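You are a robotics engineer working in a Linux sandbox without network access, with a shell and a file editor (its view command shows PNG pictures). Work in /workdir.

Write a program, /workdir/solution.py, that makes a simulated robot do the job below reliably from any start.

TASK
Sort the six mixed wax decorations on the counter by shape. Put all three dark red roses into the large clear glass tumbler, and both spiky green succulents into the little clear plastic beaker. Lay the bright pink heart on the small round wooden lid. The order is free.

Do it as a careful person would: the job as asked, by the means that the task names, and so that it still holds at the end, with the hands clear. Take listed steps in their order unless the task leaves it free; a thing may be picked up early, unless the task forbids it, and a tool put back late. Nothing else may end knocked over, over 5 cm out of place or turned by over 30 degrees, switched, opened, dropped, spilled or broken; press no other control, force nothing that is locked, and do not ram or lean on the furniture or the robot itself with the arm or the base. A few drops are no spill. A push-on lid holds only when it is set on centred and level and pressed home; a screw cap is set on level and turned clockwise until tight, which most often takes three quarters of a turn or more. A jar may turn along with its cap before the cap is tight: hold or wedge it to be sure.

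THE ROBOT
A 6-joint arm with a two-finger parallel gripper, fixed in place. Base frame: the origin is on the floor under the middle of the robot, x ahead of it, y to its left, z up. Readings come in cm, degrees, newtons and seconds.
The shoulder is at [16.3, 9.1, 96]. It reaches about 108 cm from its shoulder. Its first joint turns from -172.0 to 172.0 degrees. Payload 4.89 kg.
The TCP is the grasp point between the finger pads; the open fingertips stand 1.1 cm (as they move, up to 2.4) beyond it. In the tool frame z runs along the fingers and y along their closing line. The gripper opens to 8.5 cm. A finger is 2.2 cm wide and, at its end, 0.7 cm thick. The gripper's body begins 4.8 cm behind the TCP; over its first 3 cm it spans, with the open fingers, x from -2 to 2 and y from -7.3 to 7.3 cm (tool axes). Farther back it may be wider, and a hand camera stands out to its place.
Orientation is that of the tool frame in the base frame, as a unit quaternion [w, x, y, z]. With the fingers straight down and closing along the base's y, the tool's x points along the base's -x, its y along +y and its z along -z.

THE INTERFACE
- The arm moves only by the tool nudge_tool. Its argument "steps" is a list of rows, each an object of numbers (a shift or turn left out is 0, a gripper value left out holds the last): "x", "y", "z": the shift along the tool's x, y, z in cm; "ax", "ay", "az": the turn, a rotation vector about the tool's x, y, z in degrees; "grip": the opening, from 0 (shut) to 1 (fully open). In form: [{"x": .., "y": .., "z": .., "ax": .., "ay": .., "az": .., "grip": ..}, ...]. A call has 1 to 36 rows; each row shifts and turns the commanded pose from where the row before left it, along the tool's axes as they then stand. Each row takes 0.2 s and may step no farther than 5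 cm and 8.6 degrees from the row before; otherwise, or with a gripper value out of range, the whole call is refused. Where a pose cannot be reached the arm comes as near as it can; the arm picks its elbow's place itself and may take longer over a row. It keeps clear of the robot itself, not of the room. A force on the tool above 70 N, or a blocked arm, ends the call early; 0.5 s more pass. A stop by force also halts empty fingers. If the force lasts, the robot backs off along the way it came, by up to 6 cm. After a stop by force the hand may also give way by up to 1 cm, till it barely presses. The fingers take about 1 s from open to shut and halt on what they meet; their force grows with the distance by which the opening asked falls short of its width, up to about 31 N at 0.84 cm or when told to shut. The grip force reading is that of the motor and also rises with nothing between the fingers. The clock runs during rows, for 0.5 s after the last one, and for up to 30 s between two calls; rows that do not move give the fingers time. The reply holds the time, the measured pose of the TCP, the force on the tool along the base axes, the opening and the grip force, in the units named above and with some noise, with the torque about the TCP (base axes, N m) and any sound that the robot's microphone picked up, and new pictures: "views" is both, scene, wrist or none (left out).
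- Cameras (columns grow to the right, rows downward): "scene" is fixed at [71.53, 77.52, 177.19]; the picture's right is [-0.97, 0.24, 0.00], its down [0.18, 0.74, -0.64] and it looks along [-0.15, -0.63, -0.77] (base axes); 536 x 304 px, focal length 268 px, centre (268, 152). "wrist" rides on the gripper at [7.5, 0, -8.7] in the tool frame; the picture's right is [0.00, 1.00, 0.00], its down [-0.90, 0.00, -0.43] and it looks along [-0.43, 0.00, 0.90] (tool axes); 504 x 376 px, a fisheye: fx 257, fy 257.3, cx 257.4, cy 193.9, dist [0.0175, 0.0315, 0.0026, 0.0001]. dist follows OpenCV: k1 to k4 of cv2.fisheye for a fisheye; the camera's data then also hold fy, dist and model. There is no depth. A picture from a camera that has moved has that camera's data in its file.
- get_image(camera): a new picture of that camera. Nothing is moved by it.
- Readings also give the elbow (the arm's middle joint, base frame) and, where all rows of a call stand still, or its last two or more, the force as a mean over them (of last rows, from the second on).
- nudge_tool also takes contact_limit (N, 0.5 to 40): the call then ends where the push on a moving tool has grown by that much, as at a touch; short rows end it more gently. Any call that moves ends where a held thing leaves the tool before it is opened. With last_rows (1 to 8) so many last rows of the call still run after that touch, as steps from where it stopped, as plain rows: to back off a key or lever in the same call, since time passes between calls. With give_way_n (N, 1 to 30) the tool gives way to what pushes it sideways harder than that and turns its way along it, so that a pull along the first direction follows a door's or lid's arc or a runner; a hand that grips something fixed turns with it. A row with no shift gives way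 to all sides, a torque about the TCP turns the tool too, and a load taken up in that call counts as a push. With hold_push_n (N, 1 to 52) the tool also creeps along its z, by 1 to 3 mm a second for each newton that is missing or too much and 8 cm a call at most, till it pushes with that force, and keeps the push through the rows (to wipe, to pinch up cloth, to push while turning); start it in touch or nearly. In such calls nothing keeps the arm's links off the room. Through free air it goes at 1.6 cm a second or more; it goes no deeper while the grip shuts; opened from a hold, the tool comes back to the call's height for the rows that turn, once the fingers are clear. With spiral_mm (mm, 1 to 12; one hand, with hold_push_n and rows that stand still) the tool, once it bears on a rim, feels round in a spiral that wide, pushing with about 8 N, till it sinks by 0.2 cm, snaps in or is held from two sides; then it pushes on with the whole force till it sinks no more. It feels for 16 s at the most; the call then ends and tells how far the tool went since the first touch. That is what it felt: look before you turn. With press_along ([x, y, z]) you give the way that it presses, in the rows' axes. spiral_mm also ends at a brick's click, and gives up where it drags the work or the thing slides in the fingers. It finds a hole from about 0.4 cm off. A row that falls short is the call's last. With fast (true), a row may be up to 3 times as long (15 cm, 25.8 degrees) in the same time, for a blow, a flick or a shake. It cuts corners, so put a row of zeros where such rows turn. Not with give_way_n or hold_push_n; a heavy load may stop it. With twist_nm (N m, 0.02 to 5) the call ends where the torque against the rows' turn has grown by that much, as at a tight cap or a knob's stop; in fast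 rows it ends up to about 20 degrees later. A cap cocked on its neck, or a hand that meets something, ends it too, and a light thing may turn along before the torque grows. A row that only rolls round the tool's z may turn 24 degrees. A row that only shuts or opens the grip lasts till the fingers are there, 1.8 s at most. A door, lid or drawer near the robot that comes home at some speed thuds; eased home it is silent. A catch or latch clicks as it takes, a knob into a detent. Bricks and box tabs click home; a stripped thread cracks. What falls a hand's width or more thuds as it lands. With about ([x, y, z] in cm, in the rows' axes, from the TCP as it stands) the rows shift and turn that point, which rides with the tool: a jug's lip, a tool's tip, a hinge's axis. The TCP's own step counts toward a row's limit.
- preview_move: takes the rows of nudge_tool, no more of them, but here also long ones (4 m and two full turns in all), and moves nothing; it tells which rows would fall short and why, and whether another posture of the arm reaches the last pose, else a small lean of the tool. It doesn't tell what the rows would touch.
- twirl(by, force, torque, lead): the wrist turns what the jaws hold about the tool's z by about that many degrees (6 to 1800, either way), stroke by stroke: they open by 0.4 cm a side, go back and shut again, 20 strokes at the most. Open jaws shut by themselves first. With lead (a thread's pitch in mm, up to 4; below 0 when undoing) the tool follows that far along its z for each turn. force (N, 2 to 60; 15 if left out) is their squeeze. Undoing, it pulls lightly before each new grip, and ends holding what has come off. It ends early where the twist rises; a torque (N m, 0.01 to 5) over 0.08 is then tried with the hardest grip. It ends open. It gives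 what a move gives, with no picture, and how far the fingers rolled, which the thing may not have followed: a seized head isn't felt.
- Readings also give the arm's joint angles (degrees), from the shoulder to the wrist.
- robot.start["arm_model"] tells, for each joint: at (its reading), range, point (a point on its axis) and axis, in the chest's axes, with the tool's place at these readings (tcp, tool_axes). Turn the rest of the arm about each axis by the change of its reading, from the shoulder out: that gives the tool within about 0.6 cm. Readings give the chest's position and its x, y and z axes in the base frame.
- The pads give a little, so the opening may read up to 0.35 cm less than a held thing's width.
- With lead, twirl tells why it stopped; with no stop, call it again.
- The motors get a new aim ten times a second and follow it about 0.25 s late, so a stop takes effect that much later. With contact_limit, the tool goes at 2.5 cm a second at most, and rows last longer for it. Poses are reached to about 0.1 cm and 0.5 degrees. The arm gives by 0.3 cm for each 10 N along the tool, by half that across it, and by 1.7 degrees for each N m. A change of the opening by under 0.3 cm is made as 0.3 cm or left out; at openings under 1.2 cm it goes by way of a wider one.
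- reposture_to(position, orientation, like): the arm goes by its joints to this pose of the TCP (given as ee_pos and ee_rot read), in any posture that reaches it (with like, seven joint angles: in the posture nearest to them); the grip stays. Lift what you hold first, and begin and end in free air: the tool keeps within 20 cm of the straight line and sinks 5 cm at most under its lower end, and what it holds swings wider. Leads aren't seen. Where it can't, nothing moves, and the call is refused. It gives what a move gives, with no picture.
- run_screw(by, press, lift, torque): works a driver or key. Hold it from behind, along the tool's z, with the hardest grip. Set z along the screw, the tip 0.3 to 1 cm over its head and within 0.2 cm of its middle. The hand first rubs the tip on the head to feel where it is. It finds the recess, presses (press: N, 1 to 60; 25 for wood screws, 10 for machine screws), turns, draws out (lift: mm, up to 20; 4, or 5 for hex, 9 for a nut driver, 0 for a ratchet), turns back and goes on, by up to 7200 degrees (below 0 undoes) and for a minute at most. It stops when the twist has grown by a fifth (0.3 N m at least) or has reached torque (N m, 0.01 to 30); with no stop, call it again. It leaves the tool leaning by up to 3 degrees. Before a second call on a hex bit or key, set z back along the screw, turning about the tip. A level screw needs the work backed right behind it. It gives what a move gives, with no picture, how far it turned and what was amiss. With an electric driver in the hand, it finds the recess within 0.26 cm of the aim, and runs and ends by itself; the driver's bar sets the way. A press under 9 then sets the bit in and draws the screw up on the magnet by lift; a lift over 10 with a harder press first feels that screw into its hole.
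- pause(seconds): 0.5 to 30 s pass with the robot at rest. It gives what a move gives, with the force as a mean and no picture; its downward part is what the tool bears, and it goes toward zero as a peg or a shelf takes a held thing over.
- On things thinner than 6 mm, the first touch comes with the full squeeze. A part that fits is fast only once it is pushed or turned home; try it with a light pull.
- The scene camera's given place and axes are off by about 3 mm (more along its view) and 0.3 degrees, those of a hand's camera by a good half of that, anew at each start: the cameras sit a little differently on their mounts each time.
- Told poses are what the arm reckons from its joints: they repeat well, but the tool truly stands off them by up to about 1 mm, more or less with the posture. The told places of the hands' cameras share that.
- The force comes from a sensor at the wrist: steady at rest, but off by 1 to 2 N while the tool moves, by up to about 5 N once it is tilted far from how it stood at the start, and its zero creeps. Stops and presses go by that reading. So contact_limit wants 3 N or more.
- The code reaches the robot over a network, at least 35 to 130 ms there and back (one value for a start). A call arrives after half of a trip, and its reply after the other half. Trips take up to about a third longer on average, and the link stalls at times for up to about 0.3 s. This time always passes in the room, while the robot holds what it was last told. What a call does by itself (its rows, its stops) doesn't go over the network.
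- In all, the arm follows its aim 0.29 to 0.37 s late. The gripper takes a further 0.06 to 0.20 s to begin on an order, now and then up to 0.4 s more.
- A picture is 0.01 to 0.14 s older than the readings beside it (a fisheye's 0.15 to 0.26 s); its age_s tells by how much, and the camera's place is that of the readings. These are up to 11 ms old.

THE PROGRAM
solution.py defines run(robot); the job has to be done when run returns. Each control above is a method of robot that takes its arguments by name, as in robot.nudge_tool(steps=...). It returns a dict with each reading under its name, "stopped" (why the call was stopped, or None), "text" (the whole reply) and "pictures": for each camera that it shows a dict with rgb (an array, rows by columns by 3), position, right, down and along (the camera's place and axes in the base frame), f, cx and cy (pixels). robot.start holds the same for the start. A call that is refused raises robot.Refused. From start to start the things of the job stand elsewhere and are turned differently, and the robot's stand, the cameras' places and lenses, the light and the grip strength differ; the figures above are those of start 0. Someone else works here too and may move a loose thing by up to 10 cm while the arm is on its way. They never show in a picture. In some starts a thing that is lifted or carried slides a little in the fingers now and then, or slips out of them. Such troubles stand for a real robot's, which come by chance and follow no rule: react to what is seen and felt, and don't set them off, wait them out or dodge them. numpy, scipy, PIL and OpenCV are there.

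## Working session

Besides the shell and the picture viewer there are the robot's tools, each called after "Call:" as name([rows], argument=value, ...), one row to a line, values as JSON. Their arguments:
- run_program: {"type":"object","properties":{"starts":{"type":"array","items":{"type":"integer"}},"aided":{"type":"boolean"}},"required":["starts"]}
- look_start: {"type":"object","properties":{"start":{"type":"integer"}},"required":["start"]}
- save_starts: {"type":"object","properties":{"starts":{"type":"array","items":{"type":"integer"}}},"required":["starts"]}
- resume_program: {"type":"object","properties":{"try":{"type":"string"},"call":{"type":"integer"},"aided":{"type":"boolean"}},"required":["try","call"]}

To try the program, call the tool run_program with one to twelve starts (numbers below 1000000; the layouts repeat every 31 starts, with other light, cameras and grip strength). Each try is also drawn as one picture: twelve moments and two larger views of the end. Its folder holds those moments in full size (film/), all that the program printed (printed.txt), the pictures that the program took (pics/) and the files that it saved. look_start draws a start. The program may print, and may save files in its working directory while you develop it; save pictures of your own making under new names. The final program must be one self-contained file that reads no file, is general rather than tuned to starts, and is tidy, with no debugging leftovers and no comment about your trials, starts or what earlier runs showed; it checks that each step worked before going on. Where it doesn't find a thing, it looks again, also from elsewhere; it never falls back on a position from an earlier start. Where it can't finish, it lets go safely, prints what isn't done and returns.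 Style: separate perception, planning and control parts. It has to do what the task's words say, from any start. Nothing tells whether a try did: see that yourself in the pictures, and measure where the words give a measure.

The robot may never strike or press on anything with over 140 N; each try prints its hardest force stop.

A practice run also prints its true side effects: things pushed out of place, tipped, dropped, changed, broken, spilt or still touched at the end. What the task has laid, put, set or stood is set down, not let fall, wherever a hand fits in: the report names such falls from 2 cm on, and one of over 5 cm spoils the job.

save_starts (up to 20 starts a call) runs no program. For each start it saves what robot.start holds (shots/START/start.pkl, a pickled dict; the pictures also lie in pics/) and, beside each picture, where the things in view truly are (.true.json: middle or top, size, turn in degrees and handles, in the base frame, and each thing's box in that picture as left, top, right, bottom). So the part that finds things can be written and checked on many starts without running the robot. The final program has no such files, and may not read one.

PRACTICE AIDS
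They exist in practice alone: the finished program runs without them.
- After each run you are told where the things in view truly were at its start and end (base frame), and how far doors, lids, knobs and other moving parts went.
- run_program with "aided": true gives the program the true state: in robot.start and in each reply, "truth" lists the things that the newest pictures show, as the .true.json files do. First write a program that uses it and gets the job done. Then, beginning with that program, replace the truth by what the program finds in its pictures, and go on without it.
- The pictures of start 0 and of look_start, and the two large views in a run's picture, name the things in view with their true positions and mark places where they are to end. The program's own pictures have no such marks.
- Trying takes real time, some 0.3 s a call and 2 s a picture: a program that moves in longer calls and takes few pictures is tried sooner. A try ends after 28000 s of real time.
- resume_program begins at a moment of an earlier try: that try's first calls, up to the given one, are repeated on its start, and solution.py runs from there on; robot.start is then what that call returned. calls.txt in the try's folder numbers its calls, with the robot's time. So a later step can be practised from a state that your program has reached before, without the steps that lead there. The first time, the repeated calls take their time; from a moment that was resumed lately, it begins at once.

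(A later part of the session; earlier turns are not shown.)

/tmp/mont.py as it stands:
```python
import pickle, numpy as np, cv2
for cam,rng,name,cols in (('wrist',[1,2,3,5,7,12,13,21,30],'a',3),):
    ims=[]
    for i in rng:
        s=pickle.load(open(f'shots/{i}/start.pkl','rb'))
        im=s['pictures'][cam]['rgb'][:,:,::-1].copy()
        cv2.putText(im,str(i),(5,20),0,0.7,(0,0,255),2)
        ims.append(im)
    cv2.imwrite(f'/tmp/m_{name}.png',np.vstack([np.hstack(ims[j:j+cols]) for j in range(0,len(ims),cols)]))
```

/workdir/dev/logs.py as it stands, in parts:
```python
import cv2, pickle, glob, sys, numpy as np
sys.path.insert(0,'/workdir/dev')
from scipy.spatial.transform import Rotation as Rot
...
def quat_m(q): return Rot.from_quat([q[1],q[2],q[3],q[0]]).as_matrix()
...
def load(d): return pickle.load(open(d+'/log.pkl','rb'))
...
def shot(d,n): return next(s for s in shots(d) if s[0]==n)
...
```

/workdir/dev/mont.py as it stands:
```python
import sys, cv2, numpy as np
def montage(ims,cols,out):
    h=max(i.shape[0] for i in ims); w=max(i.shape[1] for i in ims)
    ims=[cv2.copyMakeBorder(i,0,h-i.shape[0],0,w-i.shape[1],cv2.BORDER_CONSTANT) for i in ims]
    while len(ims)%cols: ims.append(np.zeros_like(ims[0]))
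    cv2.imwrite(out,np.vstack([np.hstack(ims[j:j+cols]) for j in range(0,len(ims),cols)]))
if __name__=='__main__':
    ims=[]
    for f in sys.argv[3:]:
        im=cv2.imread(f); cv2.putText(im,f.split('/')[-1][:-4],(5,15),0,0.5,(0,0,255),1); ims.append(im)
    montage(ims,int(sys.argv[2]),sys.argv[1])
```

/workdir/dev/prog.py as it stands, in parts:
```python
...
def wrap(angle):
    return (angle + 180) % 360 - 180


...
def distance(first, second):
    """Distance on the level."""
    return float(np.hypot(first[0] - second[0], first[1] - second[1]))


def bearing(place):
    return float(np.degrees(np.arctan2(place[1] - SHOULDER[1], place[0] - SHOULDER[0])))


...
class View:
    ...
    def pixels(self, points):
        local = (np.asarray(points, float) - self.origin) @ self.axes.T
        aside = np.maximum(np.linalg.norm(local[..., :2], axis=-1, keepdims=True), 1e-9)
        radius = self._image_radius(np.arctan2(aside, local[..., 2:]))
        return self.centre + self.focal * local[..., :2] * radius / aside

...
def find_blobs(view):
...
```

```bash
cd /workdir; for s in 25 26 29; do echo == $s; grep -nE "TEST|RAISED|survey|triangulate|gauge" runs/016_start$s/trace.txt | cut -c1-260; done
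```

```text
== 25
6:#7 survey [('ros', [56.0, 19.3], 2.4, -1.09), ('suc', [53.6, 14.6], 3.5, -0.9), ('ros', [50.1, 20.0], 3.0, -1.08), ('hea', [53.6, 25.6], 2.4, -0.65), ('ros', [57.6, 24.3], 2.4, -1.06), ('suc', [61.4, 17.8], 3.4, -1.0)] {}
21:#30 TEST succulent mould [ 76.7 -11.7]
26:#39 survey [('ros', [56.1, 19.2], 2.3, -1.15), ('suc', [79.0, -12.7], 4.0, -1.02), ('ros', [50.4, 19.9], 3.0, -1.08), ('hea', [53.9, 25.6], 2.5, -0.61), ('ros', [57.9, 24.3], 2.4, -1.05), ('suc', [61.6, 17.7], 3.4, -1.03)] {}
27:#44 triangulate [ 76.87 -11.81  93.61]
28:#44 gauge_height [ 76.87 -11.81] 92.91
42:#61 TEST succulent beside beaker [65.82  5.47]
47:#70 survey [('ros', [56.2, 19.2], 2.4, -1.05), ('suc', [65.4, 5.0], 3.2, -1.0), ('ros', [50.4, 19.9], 3.1, -1.07), ('hea', [53.8, 25.5], 2.5, -0.63), ('ros', [57.8, 24.2], 2.4, -1.06), ('suc', [61.6, 17.7], 3.4, -1.0)] {}
70:#98 hover_over RAISED Setback('a heart is no longer where it was')
71:#98 pick RAISED Setback('a heart is no longer where it was')
76:#107 survey [('ros', [56.2, 19.2], 2.4, -1.05), ('suc', [65.4, 4.9], 3.3, -1.07), ('ros', [50.4, 19.9], 3.1, -1.11), ('hea', [53.1, 22.6], 2.5, -0.61), ('ros', [57.8, 24.2], 2.4, -1.01)] {'succulent': 1}
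77:#112 triangulate None
78:#112 gauge_height [65.39  4.94] 90.94
81:#116 hover_over RAISED Setback('a succulent is no longer where it was')
82:#116 pick RAISED Setback('a succulent is no longer where it was')
87:#125 survey [('ros', [56.2, 19.3], 2.3, -1.12), ('suc', [65.4, 5.0], 3.3, -1.05), ('ros', [50.4, 20.0], 3.1, -1.04), ('hea', [53.1, 22.7], 2.5, -0.63), ('ros', [57.8, 24.2], 2.4, -1.1)] {'succulent': 1}
88:#130 triangulate None
89:#130 gauge_height [65.42  4.98] 90.94
92:#134 hover_over RAISED Setback('a succulent is no longer where it was')
93:#134 pick RAISED Setback('a succulent is no longer where it was')
98:#143 survey [('ros', [56.2, 19.2], 2.4, -1.07), ('suc', [65.4, 5.0], 3.3, -1.03), ('ros', [50.4, 20.0], 3.1, -1.11), ('hea', [53.2, 22.7], 2.5, -0.61), ('ros', [57.8, 24.3], 2.4, -1.07)] {'succulent': 1}
99:#148 triangulate None
100:#148 gauge_height [65.45  4.98] 90.94
103:#152 hover_over RAISED Setback('a succulent is no longer where it was')
104:#152 pick RAISED Setback('a succulent is no longer where it was')
109:#161 survey [('ros', [56.1, 19.2], 2.3, -1.12), ('suc', [65.4, 4.9], 3.3, -1.1), ('ros', [50.4, 19.9], 3.1, -1.09), ('hea', [53.2, 22.6], 2.5, -0.63), ('ros', [57.8, 24.2], 2.4, -1.02)] {'succulent': 1}
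121:#177 TEST heart high [61.35 33.27]
126:#185 survey [('ros', [56.1, 19.2], 2.4, -1.1), ('suc', [65.4, 5.0], 3.2, -1.04), ('ros', [50.4, 19.9], 3.1, -1.04), ('ros', [57.8, 24.2], 2.4, -1.01), ('hea', [61.1, 34.0], 2.2, -0.65)] {'succulent': 1}
127:#190 triangulate [61.13 34.11 91.4 ]
128:#190 gauge_height [61.11 33.96] 90.94
150:#219 triangulate None
151:#219 gauge_height [65.43  4.96] 90.94
154:#223 hover_over RAISED Setback('a succulent is no longer where it was')
155:#223 pick RAISED Setback('a succulent is no longer where it was')
160:#232 survey [('ros', [56.1, 19.2], 2.4, -1.1), ('suc', [65.4, 5.0], 3.3, -1.05), ('ros', [50.4, 19.9], 3.0, -1.11), ('ros', [57.9, 24.2], 2.4, -1.02), ('hea', [67.8, 44.0], 2.2, -0.61)] {'succulent': 1, 'heart': 0}
161:#237 triangulate None
162:#237 gauge_height [65.41  4.96] 90.94
165:#241 hover_over RAISED Setback('a succulent is no longer where it was')
166:#241 pick RAISED Setback('a succulent is no longer where it was')
171:#250 survey [('ros', [56.1, 19.2], 2.4, -1.01), ('suc', [65.2, 6.0], 1.8, -0.89), ('ros', [50.4, 19.9], 3.1, -1.09), ('ros', [57.9, 24.2], 2.4, -1.02), ('hea', [67.8, 44.0], 2.2, -0.66)] {'succulent': 1, 'heart': 0}
172:#255 triangulate [64.75  5.65 93.51]
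173:#255 gauge_height [64.75  5.65] 92.81
176:#259 hover_over RAISED Setback('a succulent is no longer where it was')
177:#259 pick RAISED Setback('a succulent is no longer where it was')
182:#268 survey [('ros', [56.2, 19.2], 2.4, -1.09), ('suc', [65.4, 4.9], 3.3, -1.02), ('ros', [50.4, 19.9], 3.1, -1.1), ('ros', [57.9, 24.2], 2.4, -1.09), ('hea', [67.8, 44.0], 2.2, -0.65)] {'succulent': 1, 'heart': 0}
183:#273 triangulate None
184:#273 gauge_height [65.4   4.92] 90.94
187:#277 hover_over RAISED Setback('a succulent is no longer where it was')
188:#277 pick RAISED Setback('a succulent is no longer where it was')
193:#286 survey [('ros', [56.2, 19.2], 2.3, -1.06), ('suc', [65.2, 6.0], 1.8, -0.9), ('ros', [50.4, 20.0], 3.0, -1.07), ('ros', [57.9, 24.3], 2.4, -1.06), ('hea', [67.8, 44.0], 2.1, -0.69)] {'succulent': 1, 'heart': 0}
194:#291 triangulate [64.97  5.64 93.39]
195:#291 gauge_height [64.97  5.64] 92.69
198:#295 hover_over RAISED Setback('a succulent is no longer where it was')
199:#295 pick RAISED Setback('a succulent is no longer where it was')
204:#304 survey [('ros', [56.1, 19.2], 2.3, -1.17), ('suc', [65.4, 5.0], 3.2, -1.01), ('ros', [50.4, 19.9], 3.1, -1.06), ('ros', [57.8, 24.2], 2.4, -1.0), ('hea', [67.8, 44.0], 2.1, -0.65)] {'succulent': 1, 'heart': 0}
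218:#322 TEST rose touching [55.62 23.19]
223:#331 survey [('suc', [65.4, 5.0], 3.3, -1.04), ('ros', [50.4, 19.9], 3.1, -1.06), ('ros', [55.6, 23.2], 2.5, -1.12), ('ros', [57.8, 24.2], 2.5, -1.11), ('hea', [67.8, 44.0], 2.1, -0.67)] {'succulent': 1, 'heart': 0}
236:#348 TEST rose behind glass [ 68.24 -15.97]
242:#365 survey [('suc', [65.4, 5.0], 3.3, -1.04), ('ros', [50.4, 19.9], 3.1, -1.05), ('ros', [57.8, 24.2], 2.5, -1.0), ('hea', [67.8, 43.9], 2.1, -0.67), ('ros', [67.3, -14.1], 2.3, -1.2)] {'succulent': 1, 'heart': 0}
256:#382 TEST rose lid [65.35 42.71]
263:#408 survey [('ros', [50.4, 20.0], 3.1, -1.18), ('suc', [65.4, 4.9], 3.7, -1.15), ('ros', [65.5, 42.7], 2.3, -1.03), ('hea', [67.7, 44.3], 2.3, -0.58), ('ros', [67.3, -14.1], 2.3, -1.16)] {'succulent': 1, 'heart': 0}
311:#465 triangulate None
312:#465 gauge_height [ 67.29 -14.06] 90.94
315:#469 hover_over RAISED Setback('a rose is no longer where it was')
316:#469 pick RAISED Setback('a rose is no longer where it was')
323:#495 survey [('suc', [65.4, 4.9], 3.7, -1.1), ('hea', [67.7, 44.3], 2.3, -0.55), ('ros', [67.3, -14.1], 2.3, -1.17)] {'succulent': 1, 'heart': 0, 'rose': 2}
324:#500 triangulate None
325:#500 gauge_height [ 67.29 -14.08] 90.94
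328:#504 hover_over RAISED Setback('a rose is no longer where it was')
329:#504 pick RAISED Setback('a rose is no longer where it was')
336:#530 survey [('suc', [65.4, 4.9], 3.6, -1.15), ('hea', [67.7, 44.3], 2.3, -0.56), ('ros', [67.3, -14.1], 2.3, -1.19)] {'succulent': 1, 'heart': 0, 'rose': 2}
337:#535 triangulate None
338:#535 gauge_height [ 67.31 -14.08] 90.94
341:#539 hover_over RAISED Setback('a rose is no longer where it was')
342:#539 pick RAISED Setback('a rose is no longer where it was')
349:#565 survey [('suc', [65.4, 4.9], 3.7, -1.12), ('hea', [67.7, 44.3], 2.3, -0.56), ('ros', [67.3, -14.1], 2.3, -1.2)] {'succulent': 1, 'heart': 0, 'rose': 2}
350:#570 triangulate None
351:#570 gauge_height [ 67.28 -14.07] 90.94
354:#574 hover_over RAISED Setback('a rose is no longer where it was')
355:#574 pick RAISED Setback('a rose is no longer where it was')
362:#600 survey [('suc', [65.6, 6.0], 2.0, -0.88), ('hea', [67.7, 44.3], 2.3, -0.56), ('ros', [67.3, -14.0], 2.3, -1.16)] {'succulent': 1, 'heart': 0, 'rose': 2}
363:#605 triangulate None
364:#605 gauge_height [ 67.31 -14.03] 90.94
367:#609 hover_over RAISED Setback('a rose is no longer where it was')
368:#609 pick RAISED Setback('a rose is no longer where it was')
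375:#635 survey [('suc', [65.4, 4.9], 3.6, -1.14), ('hea', [67.7, 44.3], 2.3, -0.56), ('ros', [67.3, -14.0], 2.3, -1.17)] {'succulent': 1, 'heart': 0, 'rose': 2}
376:#640 triangulate None
377:#640 gauge_height [ 67.32 -14.05] 90.94
380:#644 hover_over RAISED Setback('a rose is no longer where it was')
381:#644 pick RAISED Setback('a rose is no longer where it was')
388:#670 survey [('suc', [65.4, 4.9], 3.7, -1.13), ('hea', [67.7, 44.3], 2.3, -0.56), ('ros', [67.3, -14.1], 2.3, -1.13)] {'succulent': 1, 'heart': 0, 'rose': 2}
389:#675 triangulate None
390:#675 gauge_height [ 67.29 -14.08] 90.94
393:#679 hover_over RAISED Setback('a rose is no longer where it was')
394:#679 pick RAISED Setback('a rose is no longer where it was')
401:#705 survey [('suc', [65.4, 4.9], 3.6, -1.15), ('hea', [67.7, 44.3], 2.3, -0.55), ('ros', [67.3, -14.1], 2.3, -1.17)] {'succulent': 1, 'heart': 0, 'rose': 2}
402:#710 triangulate None
403:#710 gauge_height [ 67.29 -14.08] 90.94
406:#714 hover_over RAISED Setback('a rose is no longer where it was')
407:#714 pick RAISED Setback('a rose is no longer where it was')
414:#740 survey [('suc', [65.5, 4.9], 3.7, -1.12), ('hea', [67.7, 44.3], 2.3, -0.56), ('ros', [67.3, -14.1], 2.3, -1.09)] {'succulent': 1, 'heart': 0, 'rose': 2}
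== 26
6:#7 survey [('ros', [61.0, 24.2], 2.3, -1.08), ('ros', [68.2, 28.3], 2.3, -0.87), ('suc', [60.4, 18.7], 3.5, -0.9), ('suc', [67.1, 20.1], 3.3, -0.88), ('ros', [55.3, 24.4], 3.0, -1.05), ('hea', [57.3, 29.2], 2.5, -0.56)] {}
19:#27 TEST heart high [65.95 38.46]
24:#35 survey [('ros', [60.7, 24.3], 2.3, -1.08), ('ros', [67.9, 28.4], 2.3, -0.96), ('suc', [60.2, 18.9], 3.4, -0.91), ('suc', [66.9, 20.3], 3.3, -0.83), ('ros', [55.0, 24.4], 3.0, -1.02), ('hea', [65.9, 38.3], 2.2, -0.68)] {}
27:#40 hover_over RAISED Setback('a succulent is no longer where it was')
28:#40 pick RAISED Setback('a succulent is no longer where it was')
33:#49 survey [('ros', [60.7, 24.3], 2.3, -1.04), ('ros', [68.0, 28.3], 2.2, -0.98), ('suc', [60.2, 18.9], 3.4, -0.93), ('ros', [55.0, 24.4], 3.0, -1.02), ('hea', [65.9, 38.3], 2.1, -0.71), ('suc', [66.9, 23.3], 3.4, -1.0)] {}
45:#65 TEST succulent mould [81.9 -6.7]
50:#74 survey [('ros', [60.7, 24.4], 2.3, -0.99), ('ros', [67.9, 28.3], 2.3, -0.91), ('suc', [60.2, 18.8], 3.5, -0.92), ('suc', [83.8, -7.5], 3.8, -1.09), ('ros', [55.0, 24.4], 3.0, -1.04), ('hea', [65.9, 38.3], 2.1, -0.72)] {}
51:#79 triangulate [81.98 -6.83 93.75]
52:#79 gauge_height [81.98 -6.83] 93.05
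67:#99 TEST succulent beside beaker [83.06 16.11]
72:#108 survey [('ros', [60.8, 24.3], 2.3, -1.03), ('ros', [67.9, 28.4], 2.3, -0.88), ('suc', [60.2, 18.9], 3.5, -0.91), ('suc', [82.9, 16.0], 2.7, -0.9), ('ros', [55.0, 24.4], 3.0, -1.02), ('hea', [65.9, 38.3], 2.1, -0.72)] {}
95:#138 triangulate None
96:#138 gauge_height [82.35 16.36] 90.98
99:#142 hover_over RAISED Setback('a succulent is no longer where it was')
100:#142 pick RAISED Setback('a succulent is no longer where it was')
105:#151 survey [('ros', [60.7, 24.3], 2.3, -1.0), ('ros', [67.9, 28.4], 2.3, -0.9), ('suc', [82.8, 16.1], 2.5, -0.86), ('ros', [55.0, 24.5], 3.0, -0.99), ('hea', [65.9, 38.3], 2.1, -0.66)] {'succulent': 1}
106:#156 triangulate None
107:#156 gauge_height [82.76 16.09] 90.98
110:#160 hover_over RAISED Setback('a succulent is no longer where it was')
111:#160 pick RAISED Setback('a succulent is no longer where it was')
116:#169 survey [('ros', [60.7, 24.3], 2.4, -0.99), ('ros', [67.9, 28.4], 2.3, -0.95), ('suc', [82.8, 16.1], 2.5, -0.89), ('ros', [55.0, 24.4], 3.0, -1.03), ('hea', [65.9, 38.3], 2.1, -0.72)] {'succulent': 1}
117:#174 triangulate None
118:#174 gauge_height [82.75 16.06] 90.98
121:#178 hover_over RAISED Setback('a succulent is no longer where it was')
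122:#178 pick RAISED Setback('a succulent is no longer where it was')
127:#187 survey [('ros', [60.8, 24.3], 2.3, -0.99), ('ros', [67.9, 28.3], 2.3, -0.89), ('suc', [82.8, 16.1], 2.5, -0.89), ('ros', [55.0, 24.4], 3.0, -1.03), ('hea', [66.0, 38.3], 2.1, -0.68)] {'succulent': 1}
128:#192 triangulate None
129:#192 gauge_height [82.76 16.08] 90.98
132:#196 hover_over RAISED Setback('a succulent is no longer where it was')
133:#196 pick RAISED Setback('a succulent is no longer where it was')
138:#205 survey [('ros', [60.7, 24.3], 2.3, -0.97), ('ros', [67.9, 28.3], 2.3, -0.89), ('suc', [82.8, 16.1], 2.5, -0.91), ('ros', [55.0, 24.5], 3.0, -1.02), ('hea', [65.9, 38.3], 2.1, -0.71)] {'succulent': 1}
139:#210 triangulate None
140:#210 gauge_height [82.82 16.09] 90.98
143:#214 hover_over RAISED Setback('a succulent is no longer where it was')
144:#214 pick RAISED Setback('a succulent is no longer where it was')
149:#223 survey [('ros', [60.7, 24.3], 2.3, -1.08), ('ros', [68.0, 28.4], 2.3, -0.94), ('suc', [82.8, 16.1], 2.5, -0.83), ('ros', [55.0, 24.4], 3.0, -1.03), ('hea', [65.9, 38.3], 2.1, -0.68)] {'succulent': 1}
150:#228 triangulate None
151:#228 gauge_height [82.82 16.11] 90.98
154:#232 hover_over RAISED Setback('a succulent is no longer where it was')
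155:#232 pick RAISED Setback('a succulent is no longer where it was')
160:#241 survey [('ros', [60.7, 24.3], 2.3, -1.05), ('ros', [67.9, 28.4], 2.2, -0.9), ('suc', [82.7, 16.1], 2.5, -0.87), ('ros', [55.0, 24.4], 3.0, -1.02), ('hea', [65.9, 38.3], 2.1, -0.74)] {'succulent': 1}
161:#246 triangulate [83.14 16.41 93.63]
162:#246 gauge_height [83.14 16.41] 92.93
165:#250 hover_over RAISED Setback('a succulent is no longer where it was')
166:#250 pick RAISED Setback('a succulent is no longer where it was')
171:#259 survey [('ros', [60.8, 24.3], 2.4, -1.01), ('ros', [67.9, 28.4], 2.3, -0.88), ('suc', [82.9, 16.0], 2.4, -0.91), ('ros', [55.0, 24.4], 3.0, -1.01), ('hea', [65.9, 38.3], 2.1, -0.68)] {'succulent': 1}
172:#264 triangulate [66.01 38.48 91.61]
173:#264 gauge_height [65.95 38.32] 90.98
209:#307 TEST rose touching [52.52 23.19]
222:#351 survey [('ros', [55.0, 24.4], 2.9, -0.95), ('suc', [83.0, 15.8], 3.2, -1.06), ('ros', [60.7, 24.5], 2.5, -1.18), ('hea', [60.7, 41.3], 2.3, -0.43)] {'succulent': 1, 'heart': 0}
236:#369 TEST rose behind glass [ 66.26 -17.47]
249:#412 survey [('ros', [66.3, -16.5], 2.2, -1.3), ('ros', [55.0, 24.4], 2.8, -1.01), ('hea', [60.7, 41.4], 2.3, -0.43), ('suc', [83.0, 15.8], 2.9, -1.05)] {'succulent': 1, 'heart': 0}
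261:#428 TEST rose lid [58.88 39.76]
274:#472 survey [('ros', [66.4, -16.5], 2.2, -1.34), ('hea', [59.6, 40.3], 3.5, -0.82), ('suc', [83.0, 15.8], 2.9, -1.1)] {'succulent': 1, 'heart': 0}
275:#477 triangulate [ 66.38 -16.53  91.67]
276:#477 gauge_height [ 66.39 -16.53] 90.98
279:#481 hover_over RAISED Setback('a rose is no longer where it was')
280:#481 pick RAISED Setback('a rose is no longer where it was')
293:#525 survey [('ros', [66.4, -16.5], 2.2, -1.29), ('ros', [58.9, 39.8], 2.9, -1.0), ('hea', [60.8, 41.4], 2.2, -0.48), ('suc', [83.0, 15.8], 2.8, -1.05)] {'succulent': 1, 'heart': 0}
315:#554 triangulate [ 66.39 -16.54  91.62]
316:#554 gauge_height [ 66.35 -16.52] 90.98
319:#558 hover_over RAISED Setback('a rose is no longer where it was')
320:#558 pick RAISED Setback('a rose is no longer where it was')
333:#602 survey [('ros', [66.4, -16.5], 2.2, -1.29), ('hea', [60.7, 41.4], 2.3, -0.44), ('suc', [83.0, 15.9], 2.9, -1.06)] {'succulent': 1, 'heart': 0, 'rose': 1}
334:#607 triangulate [ 66.4  -16.54  91.62]
335:#607 gauge_height [ 66.4  -16.51] 90.98
338:#611 hover_over RAISED Setback('a rose is no longer where it was')
339:#611 pick RAISED Setback('a rose is no longer where it was')
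352:#655 survey [('ros', [66.4, -16.5], 2.2, -1.27), ('hea', [60.8, 41.4], 2.3, -0.44), ('suc', [83.0, 15.9], 2.9, -1.1)] {'succulent': 1, 'heart': 0, 'rose': 1}
353:#660 triangulate [ 66.38 -16.56  91.59]
354:#660 gauge_height [ 66.38 -16.52] 90.98
357:#664 hover_over RAISED Setback('a rose is no longer where it was')
358:#664 pick RAISED Setback('a rose is no longer where it was')
371:#708 survey [('ros', [66.4, -16.5], 2.3, -1.29), ('hea', [60.8, 41.4], 2.3, -0.44), ('suc', [83.0, 15.8], 2.9, -1.08)] {'succulent': 1, 'heart': 0, 'rose': 1}
372:#713 triangulate [ 66.41 -16.53  91.63]
373:#713 gauge_height [ 66.36 -16.51] 90.98
376:#717 hover_over RAISED Setback('a rose is no longer where it was')
377:#717 pick RAISED Setback('a rose is no longer where it was')
390:#761 survey [('ros', [66.4, -16.5], 2.2, -1.28), ('hea', [60.8, 41.4], 2.3, -0.43), ('suc', [83.0, 15.8], 2.8, -1.14)] {'succulent': 1, 'heart': 0, 'rose': 1}
391:#766 triangulate [ 66.41 -16.53  91.64]
392:#766 gauge_height [ 66.4 -16.5] 90.98
395:#770 hover_over RAISED Setback('a rose is no longer where it was')
396:#770 pick RAISED Setback('a rose is no longer where it was')
409:#814 survey [('ros', [66.4, -16.5], 2.3, -1.23), ('hea', [60.8, 41.4], 2.3, -0.43), ('suc', [83.0, 15.8], 2.8, -1.1)] {'succulent': 1, 'heart': 0, 'rose': 1}
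410:#819 triangulate [ 66.38 -16.53  91.7 ]
411:#819 gauge_height [ 66.38 -16.52] 90.98
414:#823 hover_over RAISED Setback('a rose is no longer where it was')
415:#823 pick RAISED Setback('a rose is no longer where it was')
428:#867 survey [('ros', [66.4, -16.5], 2.2, -1.27), ('hea', [60.8, 41.3], 2.3, -0.43), ('suc', [83.0, 15.8], 2.9, -1.1)] {'succulent': 1, 'heart': 0, 'rose': 1}
429:#872 triangulate [ 66.38 -16.52  91.7 ]
430:#872 gauge_height [ 66.37 -16.51] 90.98
433:#876 hover_over RAISED Setback('a rose is no longer where it was')
434:#876 pick RAISED Setback('a rose is no longer where it was')
447:#920 survey [('ros', [66.4, -16.5], 2.2, -1.31), ('hea', [60.8, 41.3], 2.3, -0.44), ('suc', [83.0, 15.8], 2.9, -1.12)] {'succulent': 1, 'heart': 0, 'rose': 1}
448:#925 triangulate [ 66.43 -16.55  91.58]
449:#925 gauge_height [ 66.36 -16.51] 90.98
452:#929 hover_over RAISED Setback('a rose is no longer where it was')
453:#929 pick RAISED Setback('a rose is no longer where it was')
466:#973 survey [('ros', [66.4, -16.5], 2.2, -1.23), ('hea', [61.0, 41.5], 2.1, -0.44), ('suc', [83.0, 15.8], 2.8, -1.04)] {'succulent': 1, 'heart': 0, 'rose': 1}
== 29
6:#7 survey [('suc', [67.9, 31.5], 3.3, -0.95), ('suc', [75.0, 33.3], 3.1, -0.97), ('ros', [74.4, 27.9], 2.3, -1.09), ('ros', [64.1, 37.0], 2.8, -1.01), ('hea', [68.7, 39.4], 2.3, -0.67), ('ros', [72.6, 38.0], 2.2, -1.04)] {}
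19:#27 TEST succulent mould [89.8  0.7]
25:#44 survey [('suc', [75.2, 33.5], 3.1, -0.99), ('ros', [74.6, 28.0], 2.3, -1.09), ('ros', [64.3, 37.2], 2.8, -1.03), ('hea', [68.9, 39.5], 2.3, -0.65), ('ros', [72.7, 38.2], 2.1, -1.09), ('suc', [90.2, 1.4], 4.4, -1.03)] {}
26:#49 triangulate [89.82  0.72 93.75]
27:#49 gauge_height [89.82  0.72] 93.05
42:#67 TEST succulent beside beaker [64.19 20.15]
47:#76 survey [('suc', [64.4, 20.0], 3.4, -0.98), ('suc', [75.2, 33.5], 3.1, -0.97), ('ros', [74.7, 28.0], 2.3, -1.07), ('ros', [64.3, 37.2], 2.8, -1.01), ('hea', [68.9, 39.6], 2.3, -0.64), ('ros', [72.7, 38.2], 2.2, -1.08)] {}
59:#92 TEST heart high [73.18 46.03]
64:#100 survey [('suc', [75.2, 33.5], 3.1, -1.0), ('ros', [74.7, 28.1], 2.3, -1.11), ('suc', [64.9, 21.0], 1.8, -1.01), ('ros', [64.3, 37.2], 2.8, -1.0), ('ros', [72.8, 38.2], 2.2, -1.1), ('hea', [72.9, 46.5], 2.0, -0.63)] {}
65:#105 triangulate [73.31 46.49 91.63]
66:#105 gauge_height [72.93 46.5 ] 90.94
87:#133 triangulate [64.12 20.33 93.65]
88:#133 gauge_height [64.12 20.33] 92.95
91:#137 hover_over RAISED Setback('a succulent is no longer where it was')
92:#137 pick RAISED Setback('a succulent is no longer where it was')
97:#146 survey [('suc', [64.5, 20.0], 3.4, -0.96), ('suc', [75.2, 33.5], 3.1, -0.99), ('ros', [74.7, 28.0], 2.3, -1.11), ('ros', [64.4, 37.2], 2.8, -1.05), ('hea', [56.9, 53.1], 2.1, -0.51), ('ros', [72.7, 38.2], 2.2, -1.04)] {'heart': 0}
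118:#174 triangulate [64.01 20.43 94.01]
119:#174 gauge_height [64.01 20.43] 93.31
122:#178 hover_over RAISED Setback('a succulent is no longer where it was')
123:#178 pick RAISED Setback('a succulent is no longer where it was')
128:#187 survey [('suc', [64.4, 20.0], 3.4, -1.0), ('ros', [74.7, 28.1], 2.3, -1.06), ('ros', [64.3, 37.2], 2.8, -1.01), ('hea', [56.9, 53.1], 2.1, -0.5), ('ros', [72.7, 38.1], 2.2, -1.1)] {'heart': 0, 'succulent': 1}
129:#192 triangulate None
130:#192 gauge_height [64.43 19.98] 90.94
133:#196 hover_over RAISED Setback('a succulent is no longer where it was')
134:#196 pick RAISED Setback('a succulent is no longer where it was')
139:#205 survey [('suc', [64.5, 20.0], 3.4, -1.0), ('ros', [74.6, 28.0], 2.3, -1.09), ('ros', [64.3, 37.2], 2.8, -1.04), ('hea', [56.8, 53.0], 2.1, -0.52), ('ros', [72.7, 38.1], 2.1, -1.08)] {'heart': 0, 'succulent': 1}
140:#210 triangulate None
141:#210 gauge_height [64.46 19.99] 90.94
144:#214 hover_over RAISED Setback('a succulent is no longer where it was')
145:#214 pick RAISED Setback('a succulent is no longer where it was')
150:#223 survey [('suc', [64.5, 20.0], 3.3, -1.0), ('ros', [74.6, 28.0], 2.3, -1.05), ('ros', [64.3, 37.2], 2.8, -1.04), ('hea', [56.9, 53.1], 2.1, -0.5), ('ros', [72.7, 38.2], 2.2, -1.04)] {'heart': 0, 'succulent': 1}
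151:#228 triangulate None
152:#228 gauge_height [64.47 20.  ] 90.94
155:#232 hover_over RAISED Setback('a succulent is no longer where it was')
156:#232 pick RAISED Setback('a succulent is no longer where it was')
161:#241 survey [('suc', [64.5, 20.0], 3.4, -0.98), ('ros', [74.6, 28.0], 2.3, -1.13), ('ros', [64.3, 37.2], 2.8, -1.02), ('hea', [56.9, 53.1], 2.1, -0.52), ('ros', [72.8, 38.1], 2.1, -1.03)] {'heart': 0, 'succulent': 1}
162:#246 triangulate None
163:#246 gauge_height [64.46 20.02] 90.94
166:#250 hover_over RAISED Setback('a succulent is no longer where it was')
167:#250 pick RAISED Setback('a succulent is no longer where it was')
172:#259 survey [('suc', [64.4, 20.0], 3.4, -0.96), ('ros', [74.7, 28.0], 2.3, -1.03), ('ros', [64.4, 37.2], 2.8, -1.04), ('hea', [56.9, 53.1], 2.1, -0.5), ('ros', [72.8, 38.2], 2.1, -1.09)] {'heart': 0, 'succulent': 1}
173:#264 triangulate None
174:#264 gauge_height [64.42 20.02] 90.94
177:#268 hover_over RAISED Setback('a succulent is no longer where it was')
178:#268 pick RAISED Setback('a succulent is no longer where it was')
183:#277 survey [('suc', [64.4, 20.0], 3.4, -1.02), ('ros', [74.6, 28.0], 2.3, -1.06), ('ros', [64.4, 37.2], 2.8, -1.06), ('hea', [56.9, 53.1], 2.1, -0.51), ('ros', [72.7, 38.1], 2.2, -1.0)] {'heart': 0, 'succulent': 1}
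184:#282 triangulate None
185:#282 gauge_height [64.43 19.98] 90.94
188:#286 hover_over RAISED Setback('a succulent is no longer where it was')
189:#286 pick RAISED Setback('a succulent is no longer where it was')
194:#295 survey [('suc', [64.4, 20.0], 3.3, -1.0), ('ros', [74.6, 28.0], 2.3, -1.07), ('ros', [64.4, 37.2], 2.8, -1.08), ('hea', [56.8, 53.1], 2.1, -0.5), ('ros', [72.8, 38.2], 2.2, -1.11)] {'heart': 0, 'succulent': 1}
206:#313 TEST rose touching [62.32 35.69]
211:#322 survey [('suc', [64.4, 20.0], 3.3, -0.98), ('ros', [74.7, 28.0], 2.2, -1.09), ('ros', [64.4, 37.2], 2.9, -1.08), ('ros', [62.3, 36.1], 2.3, -1.01), ('hea', [56.9, 53.1], 2.1, -0.49)] {'heart': 0, 'succulent': 1}
225:#342 TEST rose behind glass [82.23  8.35]
231:#359 survey [('suc', [64.4, 20.0], 3.4, -1.01), ('ros', [64.3, 37.2], 2.9, -1.11), ('ros', [62.2, 36.1], 2.3, -0.98), ('hea', [56.8, 53.1], 2.1, -0.52), ('ros', [82.0, 8.8], 2.1, -1.15)] {'heart': 0, 'succulent': 1}
243:#374 TEST rose lid [55.47 50.63]
250:#400 survey [('suc', [64.4, 20.0], 3.4, -1.0), ('hea', [56.9, 53.0], 2.3, -0.47), ('ros', [55.4, 50.7], 2.7, -1.03), ('ros', [62.2, 36.2], 2.2, -1.01), ('ros', [82.0, 8.8], 2.1, -1.2)] {'heart': 0, 'succulent': 1}
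296:#455 triangulate [81.96  8.82 91.7 ]
297:#455 gauge_height [81.98  8.82] 90.94
300:#459 hover_over RAISED Setback('a rose is no longer where it was')
301:#459 pick RAISED Setback('a rose is no longer where it was')
308:#485 survey [('suc', [64.4, 20.0], 3.4, -0.96), ('hea', [56.9, 53.0], 2.2, -0.42), ('ros', [82.0, 8.8], 2.1, -1.18)] {'heart': 0, 'succulent': 1, 'rose': 2}
309:#490 triangulate [81.99  8.79 91.79]
310:#490 gauge_height [81.99  8.81] 90.94
313:#494 hover_over RAISED Setback('a rose is no longer where it was')
314:#494 pick RAISED Setback('a rose is no longer where it was')
321:#520 survey [('suc', [64.4, 20.0], 3.4, -0.99), ('hea', [56.9, 53.0], 2.2, -0.42), ('ros', [82.0, 8.9], 2.1, -1.23)] {'heart': 0, 'succulent': 1, 'rose': 2}
322:#525 triangulate [81.97  8.8  91.72]
323:#525 gauge_height [81.99  8.86] 90.94
326:#529 hover_over RAISED Setback('a rose is no longer where it was')
327:#529 pick RAISED Setback('a rose is no longer where it was')
334:#555 survey [('suc', [64.4, 20.0], 3.4, -0.98), ('hea', [56.9, 53.0], 2.2, -0.42), ('ros', [82.0, 8.8], 2.1, -1.15)] {'heart': 0, 'succulent': 1, 'rose': 2}
335:#560 triangulate [81.99  8.79 91.68]
336:#560 gauge_height [81.96  8.83] 90.94
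339:#564 hover_over RAISED Setback('a rose is no longer where it was')
340:#564 pick RAISED Setback('a rose is no longer where it was')
347:#590 survey [('suc', [65.1, 20.8], 1.9, -1.08), ('hea', [56.9, 53.0], 2.2, -0.43), ('ros', [82.0, 8.8], 2.2, -1.18)] {'heart': 0, 'succulent': 1, 'rose': 2}
348:#595 triangulate [81.97  8.79 91.75]
349:#595 gauge_height [81.98  8.83] 90.94
352:#599 hover_over RAISED Setback('a rose is no longer where it was')
353:#599 pick RAISED Setback('a rose is no longer where it was')
360:#625 survey [('suc', [64.4, 20.0], 3.4, -0.97), ('hea', [56.9, 53.0], 2.2, -0.43), ('ros', [82.0, 8.8], 2.1, -1.13)] {'heart': 0, 'succulent': 1, 'rose': 2}
361:#630 triangulate [81.98  8.81 91.83]
362:#630 gauge_height [81.97  8.8 ] 90.94
365:#634 hover_over RAISED Setback('a rose is no longer where it was')
366:#634 pick RAISED Setback('a rose is no longer where it was')
373:#660 survey [('suc', [64.4, 20.0], 3.4, -0.97), ('hea', [56.9, 53.0], 2.2, -0.42), ('ros', [81.9, 8.8], 2.1, -1.17)] {'heart': 0, 'succulent': 1, 'rose': 2}
374:#665 triangulate [82.02  8.79 91.72]
375:#665 gauge_height [81.95  8.83] 90.94
378:#669 hover_over RAISED Setback('a rose is no longer where it was')
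379:#669 pick RAISED Setback('a rose is no longer where it was')
386:#695 survey [('suc', [64.4, 20.0], 3.3, -1.01), ('hea', [56.9, 53.0], 2.2, -0.43), ('ros', [82.0, 8.8], 2.1, -1.2)] {'heart': 0, 'succulent': 1, 'rose': 2}
387:#700 triangulate [82.    8.81 91.71]
388:#700 gauge_height [81.97  8.84] 90.94
391:#704 hover_over RAISED Setback('a rose is no longer where it was')
392:#704 pick RAISED Setback('a rose is no longer where it was')
399:#730 survey [('suc', [64.4, 20.0], 3.4, -0.99), ('hea', [57.0, 53.0], 2.2, -0.42), ('ros', [82.0, 8.8], 2.1, -1.17)] {'heart': 0, 'succulent': 1, 'rose': 2}
```

```bash
cd /workdir; cat > dev/t20.py <<'E'
import sys; sys.path.insert(0,'/workdir/dev')
import logs,cv2,numpy as np,prog
from mont import montage
ims=[]
for s,n in ((25,116),(25,469),(26,142),(26,481),(29,196),(29,459)):
    d=f'/workdir/runs/016_start{s}'
    _,mk,last,tr,f=logs.shot(d,n); v=mk(); im=cv2.imread(f)
    for b in prog.find_blobs(v):
        p=v.pixels(v.origin+b.ray*10).astype(int); cv2.circle(im,tuple(map(int,p)),int(b.angle*v.focal[0]/2),(0,255,255) if b.whole else (255,0,255),1)
    ax=logs.quat_m(last['ee_rot']); 
    cv2.putText(im,f'{s} #{n}',(5,15),0,0.5,(0,0,255),1); ims.append(im)
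    print(s,n,last['ee_pos'],np.round(v.origin,1),[(t['name'][:12],t['centre']) for t in tr if prog.distance(t['centre'],last['ee_pos'])<9])
montage(ims,3,'/tmp/m.png')
E
python3 dev/t20.py; sed -n 209,222p runs/016_start26/trace.txt | cut -c1-200
```

```text
25 116 [65.37, 4.9, 98.7] [ 62.3  -1.8 107.5] [('wax succulen', [65.3, 5.1, 92.2]), ('plastic beak', [63.6, 1.4, 94.2]), ('wax succulen', [63.5, 1.5, 92.6])]
25 469 [67.82, -13.98, 99.0] [ 63.  -14.7 109.4] [('wax rose', [60.5, -14.0, 93.5]), ('candle glass', [62.5, -14.5, 95.6]), ('wax rose', [67.3, -14.1, 92.0]), ('wax rose', [63.6, -14.8, 93.2]), ('decoration m', [76.2, -12.4, 92.1])]
26 142 [82.38, 16.37, 98.88] [ 79.8   9.  107.6] [('wax succulen', [81.3, 11.8, 92.6]), ('plastic beak', [81.3, 12.0, 94.2]), ('wax succulen', [83.0, 16.0, 92.2])]
26 481 [66.94, -16.61, 98.99] [ 61.8 -16.  109.5] [('candle glass', [60.5, -15.8, 95.6]), ('wax rose', [66.4, -16.4, 92.0])]
29 196 [64.43, 19.94, 98.69] [ 61.6  13.2 107.5] [('wax succulen', [64.5, 19.8, 92.2]), ('plastic beak', [63.1, 15.6, 94.2]), ('wax succulen', [62.9, 15.5, 92.6])]
29 459 [82.59, 8.9, 98.96] [ 77.7   8.4 109.3] [('wax rose', [74.3, 7.7, 93.5]), ('candle glass', [76.3, 7.7, 95.6]), ('wax rose', [82.1, 8.7, 92.0]), ('wax rose', [77.6, 8.1, 93.2])]
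#307 TEST rose touching [52.52 23.19]
#309 set_gap 8.5 -> 8.5 0.1 Fz -0.3
#312 look_at [62.14 24.4 ] {'glass': (0.13, [57.5, -9.0]), 'beaker': (0.86, [81.1, 11.6]), 'lid': (0.74, [61.1, 41.2]), 'trivet': (0.98, [61.9, 24.8]), 'wick tin': (0.9, [95.1, 23.6])}
#314 look_at [71.7   2.39] {'glass': (0.86, [60.6, -15.8]), 'beaker': (0.91, [81.4, 12.0]), 'lid': (0.74, [61.1, 41.2]), 'trivet': (0.98, [61.9, 24.8]), 'wick tin': (0.9, [95.1, 23.6])}
#316 look_at [52.57 46.41] {'glass': (0.86, [60.6, -15.8]), 'beaker': (0.91, [81.4, 12.0]), 'lid': (0.74, [61.1, 41.2]), 'trivet': (0.98, [61.9, 24.8]), 'wick tin': (0.9, [95.1, 23.6])}
#318 look_at [52.56 23.21] {'glass': (0.86, [60.6, -15.8]), 'beaker': (0.91, [81.4, 12.0]), 'lid': (0.74, [61.1, 41.2]), 'trivet': (0.98, [61.9, 24.8]), 'wick tin': (0.9, [95.1, 23.6])}
#327 look_at [83.04 16.13] {'glass': (0.86, [60.6, -15.8]), 'beaker': (0.91, [81.4, 12.0]), 'lid': (0.75, [61.3, 41.2]), 'trivet': (0.98, [61.9, 24.8]), 'wick tin': (0.91, [94.9, 23.2])}
#341 look_at [55.67  4.14] {'glass': (0.86, [60.6, -15.8]), 'beaker': (0.91, [81.4, 12.0]), 'lid': (0.75, [61.3, 41.2]), 'trivet': (0.98, [61.9, 24.8]), 'wick tin': (0.91, [94.9, 23.2])}
#343 look_at [80.56 17.14] {'glass': (0.86, [60.6, -15.8]), 'beaker': (0.91, [81.4, 12.0]), 'lid': (0.75, [61.3, 41.2]), 'trivet': (0.98, [62.0, 24.7]), 'wick tin': (0.91, [94.9, 23.2])}
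#345 look_at [69.39 42.82] {'glass': (0.86, [60.6, -15.8]), 'beaker': (0.91, [81.4, 12.0]), 'lid': (0.76, [61.0, 41.3]), 'trivet': (0.98, [62.0, 24.7]), 'wick tin': (0.91, [94.9, 23.2])}
#347 look_at [ 78.08 -12.29] {'glass': (0.88, [60.4, -16.0]), 'beaker': (0.91, [81.4, 12.0]), 'lid': (0.76, [61.0, 41.3]), 'trivet': (0.98, [62.0, 24.7]), 'wick tin': (0.92, [95.0, 23.0])}
#349 look_at [43.71 31.66] {'glass': (0.88, [60.4, -16.0]), 'beaker': (0.91, [81.4, 12.0]), 'lid': (0.76, [61.0, 41.3]), 'trivet': (0.98, [62.0, 24.7]), 'wick tin': (0.92, [95.0, 23.0])}
#351 look_at [46.99 59.25] {'glass': (0.88, [60.4, -16.0]), 'beaker': (0.91, [81.4, 12.0]), 'lid': (0.76, [61.0, 41.3]), 'trivet': (0.98, [62.0, 24.7]), 'wick tin': (0.92, [95.0, 23.0])}
#351 survey [('ros', [55.0, 24.4], 2.9, -0.95), ('suc', [83.0, 15.8], 3.2, -1.06), ('ros', [60.7, 24.5], 2.5, -1.18), ('hea', [60.7, 41.3], 2.3, -0.43)] {'succulent': 1, 'heart': 0}
```

View /tmp/m.png

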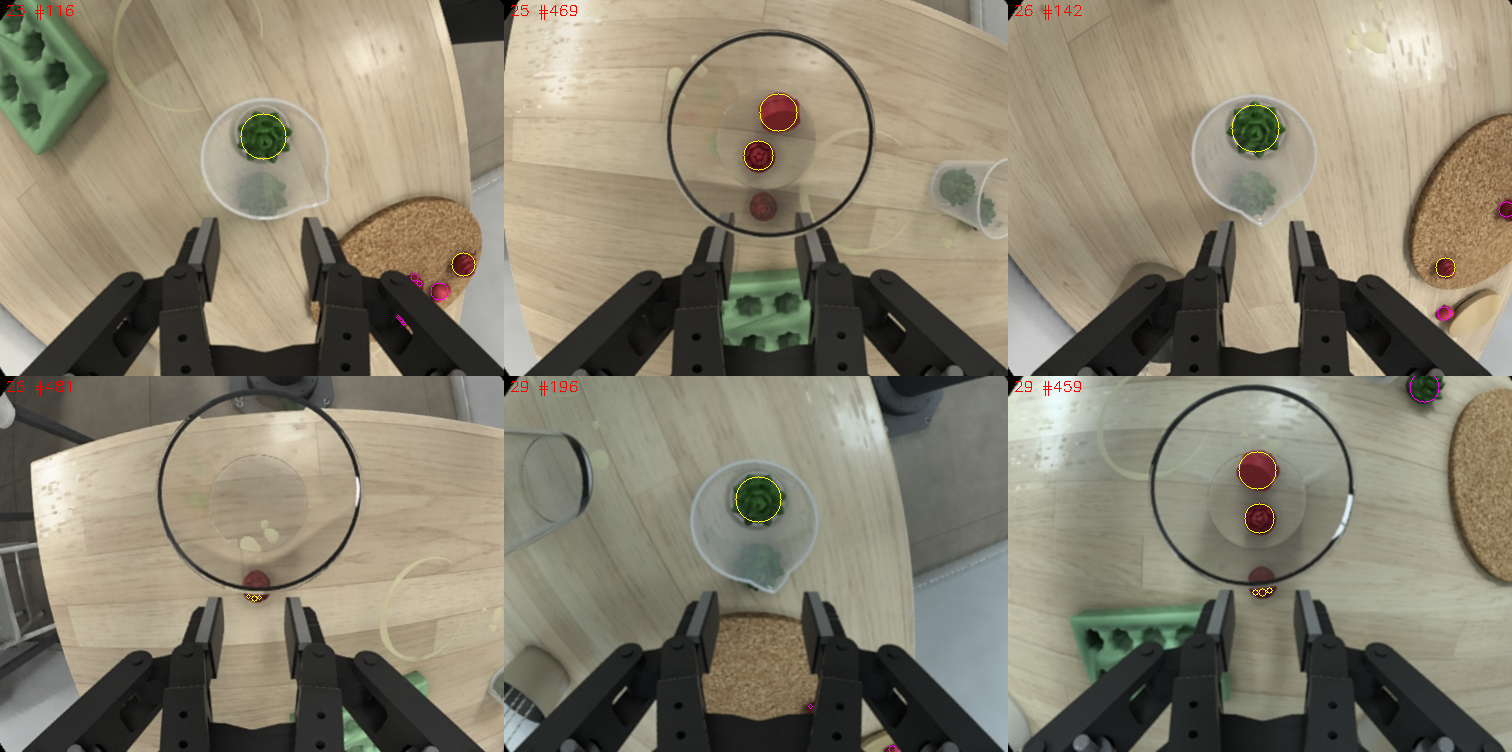

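```bash
cd /workdir; python3 - <<'E'
import sys; sys.path.insert(0,'/workdir/dev')
import logs,numpy as np,prog
L=logs.load('/workdir/runs/016_start26')
st=L[0][2]
print(st.keys())
for j in st['arm_model']['joints'] if isinstance(st['arm_model'],dict) and 'joints' in st['arm_model'] else [st['arm_model']]: print(j)
for n in (44,138,140,142,476,474,300,305,306,307,308):
    r=L[n][2]
    if 'ee_pos' in r:
        ax=logs.quat_m(r['ee_rot']); cl=ax[:,1]; yaw=np.degrees(np.arctan2(-cl[0],cl[1]))
        print(n,r['ee_pos'],'twist %.0f'%prog.wrap(yaw-prog.bearing(r['ee_pos'])),r['joint angles'], r.get('sound'))
for n in range(305,316):
    r=L[n][2]
    for t in r.get('truth') or []:
        if 'rose' in t['name'] or 'trivet' in t['name']: print(n,t['name'],t['centre'])
    if 'thud' in r.get('text',''): print(n,r['text'][-200:])
E
```

```text
dict_keys(['stopped', 'text', 'time', 'ee_pos', 'ee_rot', 'contact_force', 'moment', 'finger_gap', 'gripper_force', 'joint angles', 'elbow', 'chest position', 'chest axes', 'truth', 'pictures', 'arm_model'])
{'at': [-24.97, -10.89, 0.0, 82.82, 71.92, 90.0, -24.98], 'range': [[-170.0, 170.0], [-95.0, 112.0], [0.0, 0.0], [2.0, 164.0], [-66.0, 273.0], [-170.0, 170.0], [-175.0, 175.0]], 'point': [[6.0, 0.0, 0.0], [11.83, 12.51, 0.0], [11.83, 12.51, 0.0], [-0.98, 4.02, 41.74], [32.8, -11.71, 53.89], [38.16, -0.2, 53.89], [47.23, -4.42, 43.89]], 'axis': [[0.0, 0.0, 1.0], [0.4222, 0.9065, 0.0], [0.0, 0.0, 0.0], [0.4222, 0.9065, 0.0], [-0.4222, -0.9065, 0.0], [-0.9065, 0.4222, 0.0003], [-0.0002, 0.0002, -1.0]], 'slides': [False, False, False, False, False, False, False], 'tcp': [47.22, -4.41, 29.69], 'tool_axes': [[-1.0, -0.0001, 0.0002], [-0.0001, 1.0, 0.0002], [-0.0002, 0.0002, -1.0]]}
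44 [54.79, 21.2, 118.98] twist 0 [7.3, -3.3, 0.0, 89.9, 97.6, 86.6, -15.9] None
140 [82.32, 16.4, 105.98] twist 60 [2.2, 41.0, 0.0, 45.9, 86.6, 89.7, -69.7] None
476 [66.36, -16.55, 105.98] twist -59 [-27.7, 17.0, 0.0, 82.5, 99.6, 89.9, 47.1] None
474 [66.64, -16.45, 105.93] twist 60 [-27.5, 17.4, 0.0, 82.0, 99.4, 89.9, -72.0] None
300 [67.97, 28.5, 94.49] twist 0 [13.4, 28.8, 0.0, 83.0, 111.8, 90.1, -11.6] None
305 [52.56, 23.22, 106.03] twist -0 [11.5, 2.7, 0.0, 99.4, 101.8, 89.9, -14.9] None
306 [52.56, 23.21, 94.7] twist 0 [11.5, 8.1, 0.0, 111.3, 119.6, 89.9, -15.3] None
307 [52.56, 23.21, 94.7] twist 0 [11.5, 8.1, 0.0, 111.3, 119.6, 89.9, -15.3] None
308 [52.57, 23.13, 106.01] twist 0 [11.4, 2.5, 0.0, 99.8, 102.5, 89.9, -15.4] None
307 : [11.71, 1.9, 138.09]
joints allow a turn about the tool's z of: [190.0, -160.0]
chest position: [-0.01, -0.02, 96.0]
chest axes: [[1.0, 0.0, 0.0], [0.0, 1.0, 0.0], [0.0, 0.0, 1.0]]
heard: thud, thud
312 wax rose [55.0, 24.5, 93.0]
312 wax rose [60.8, 24.5, 93.0]
312 wax rose [57.4, 31.3, 0.9]
312 number two cork trivet [62.1, 25.0, 91.5]
314 wax rose [55.0, 24.5, 93.0]
314 wax rose [60.8, 24.5, 93.0]
314 wax rose [57.4, 31.3, 0.9]
314 number two cork trivet [62.1, 25.0, 91.5]
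```

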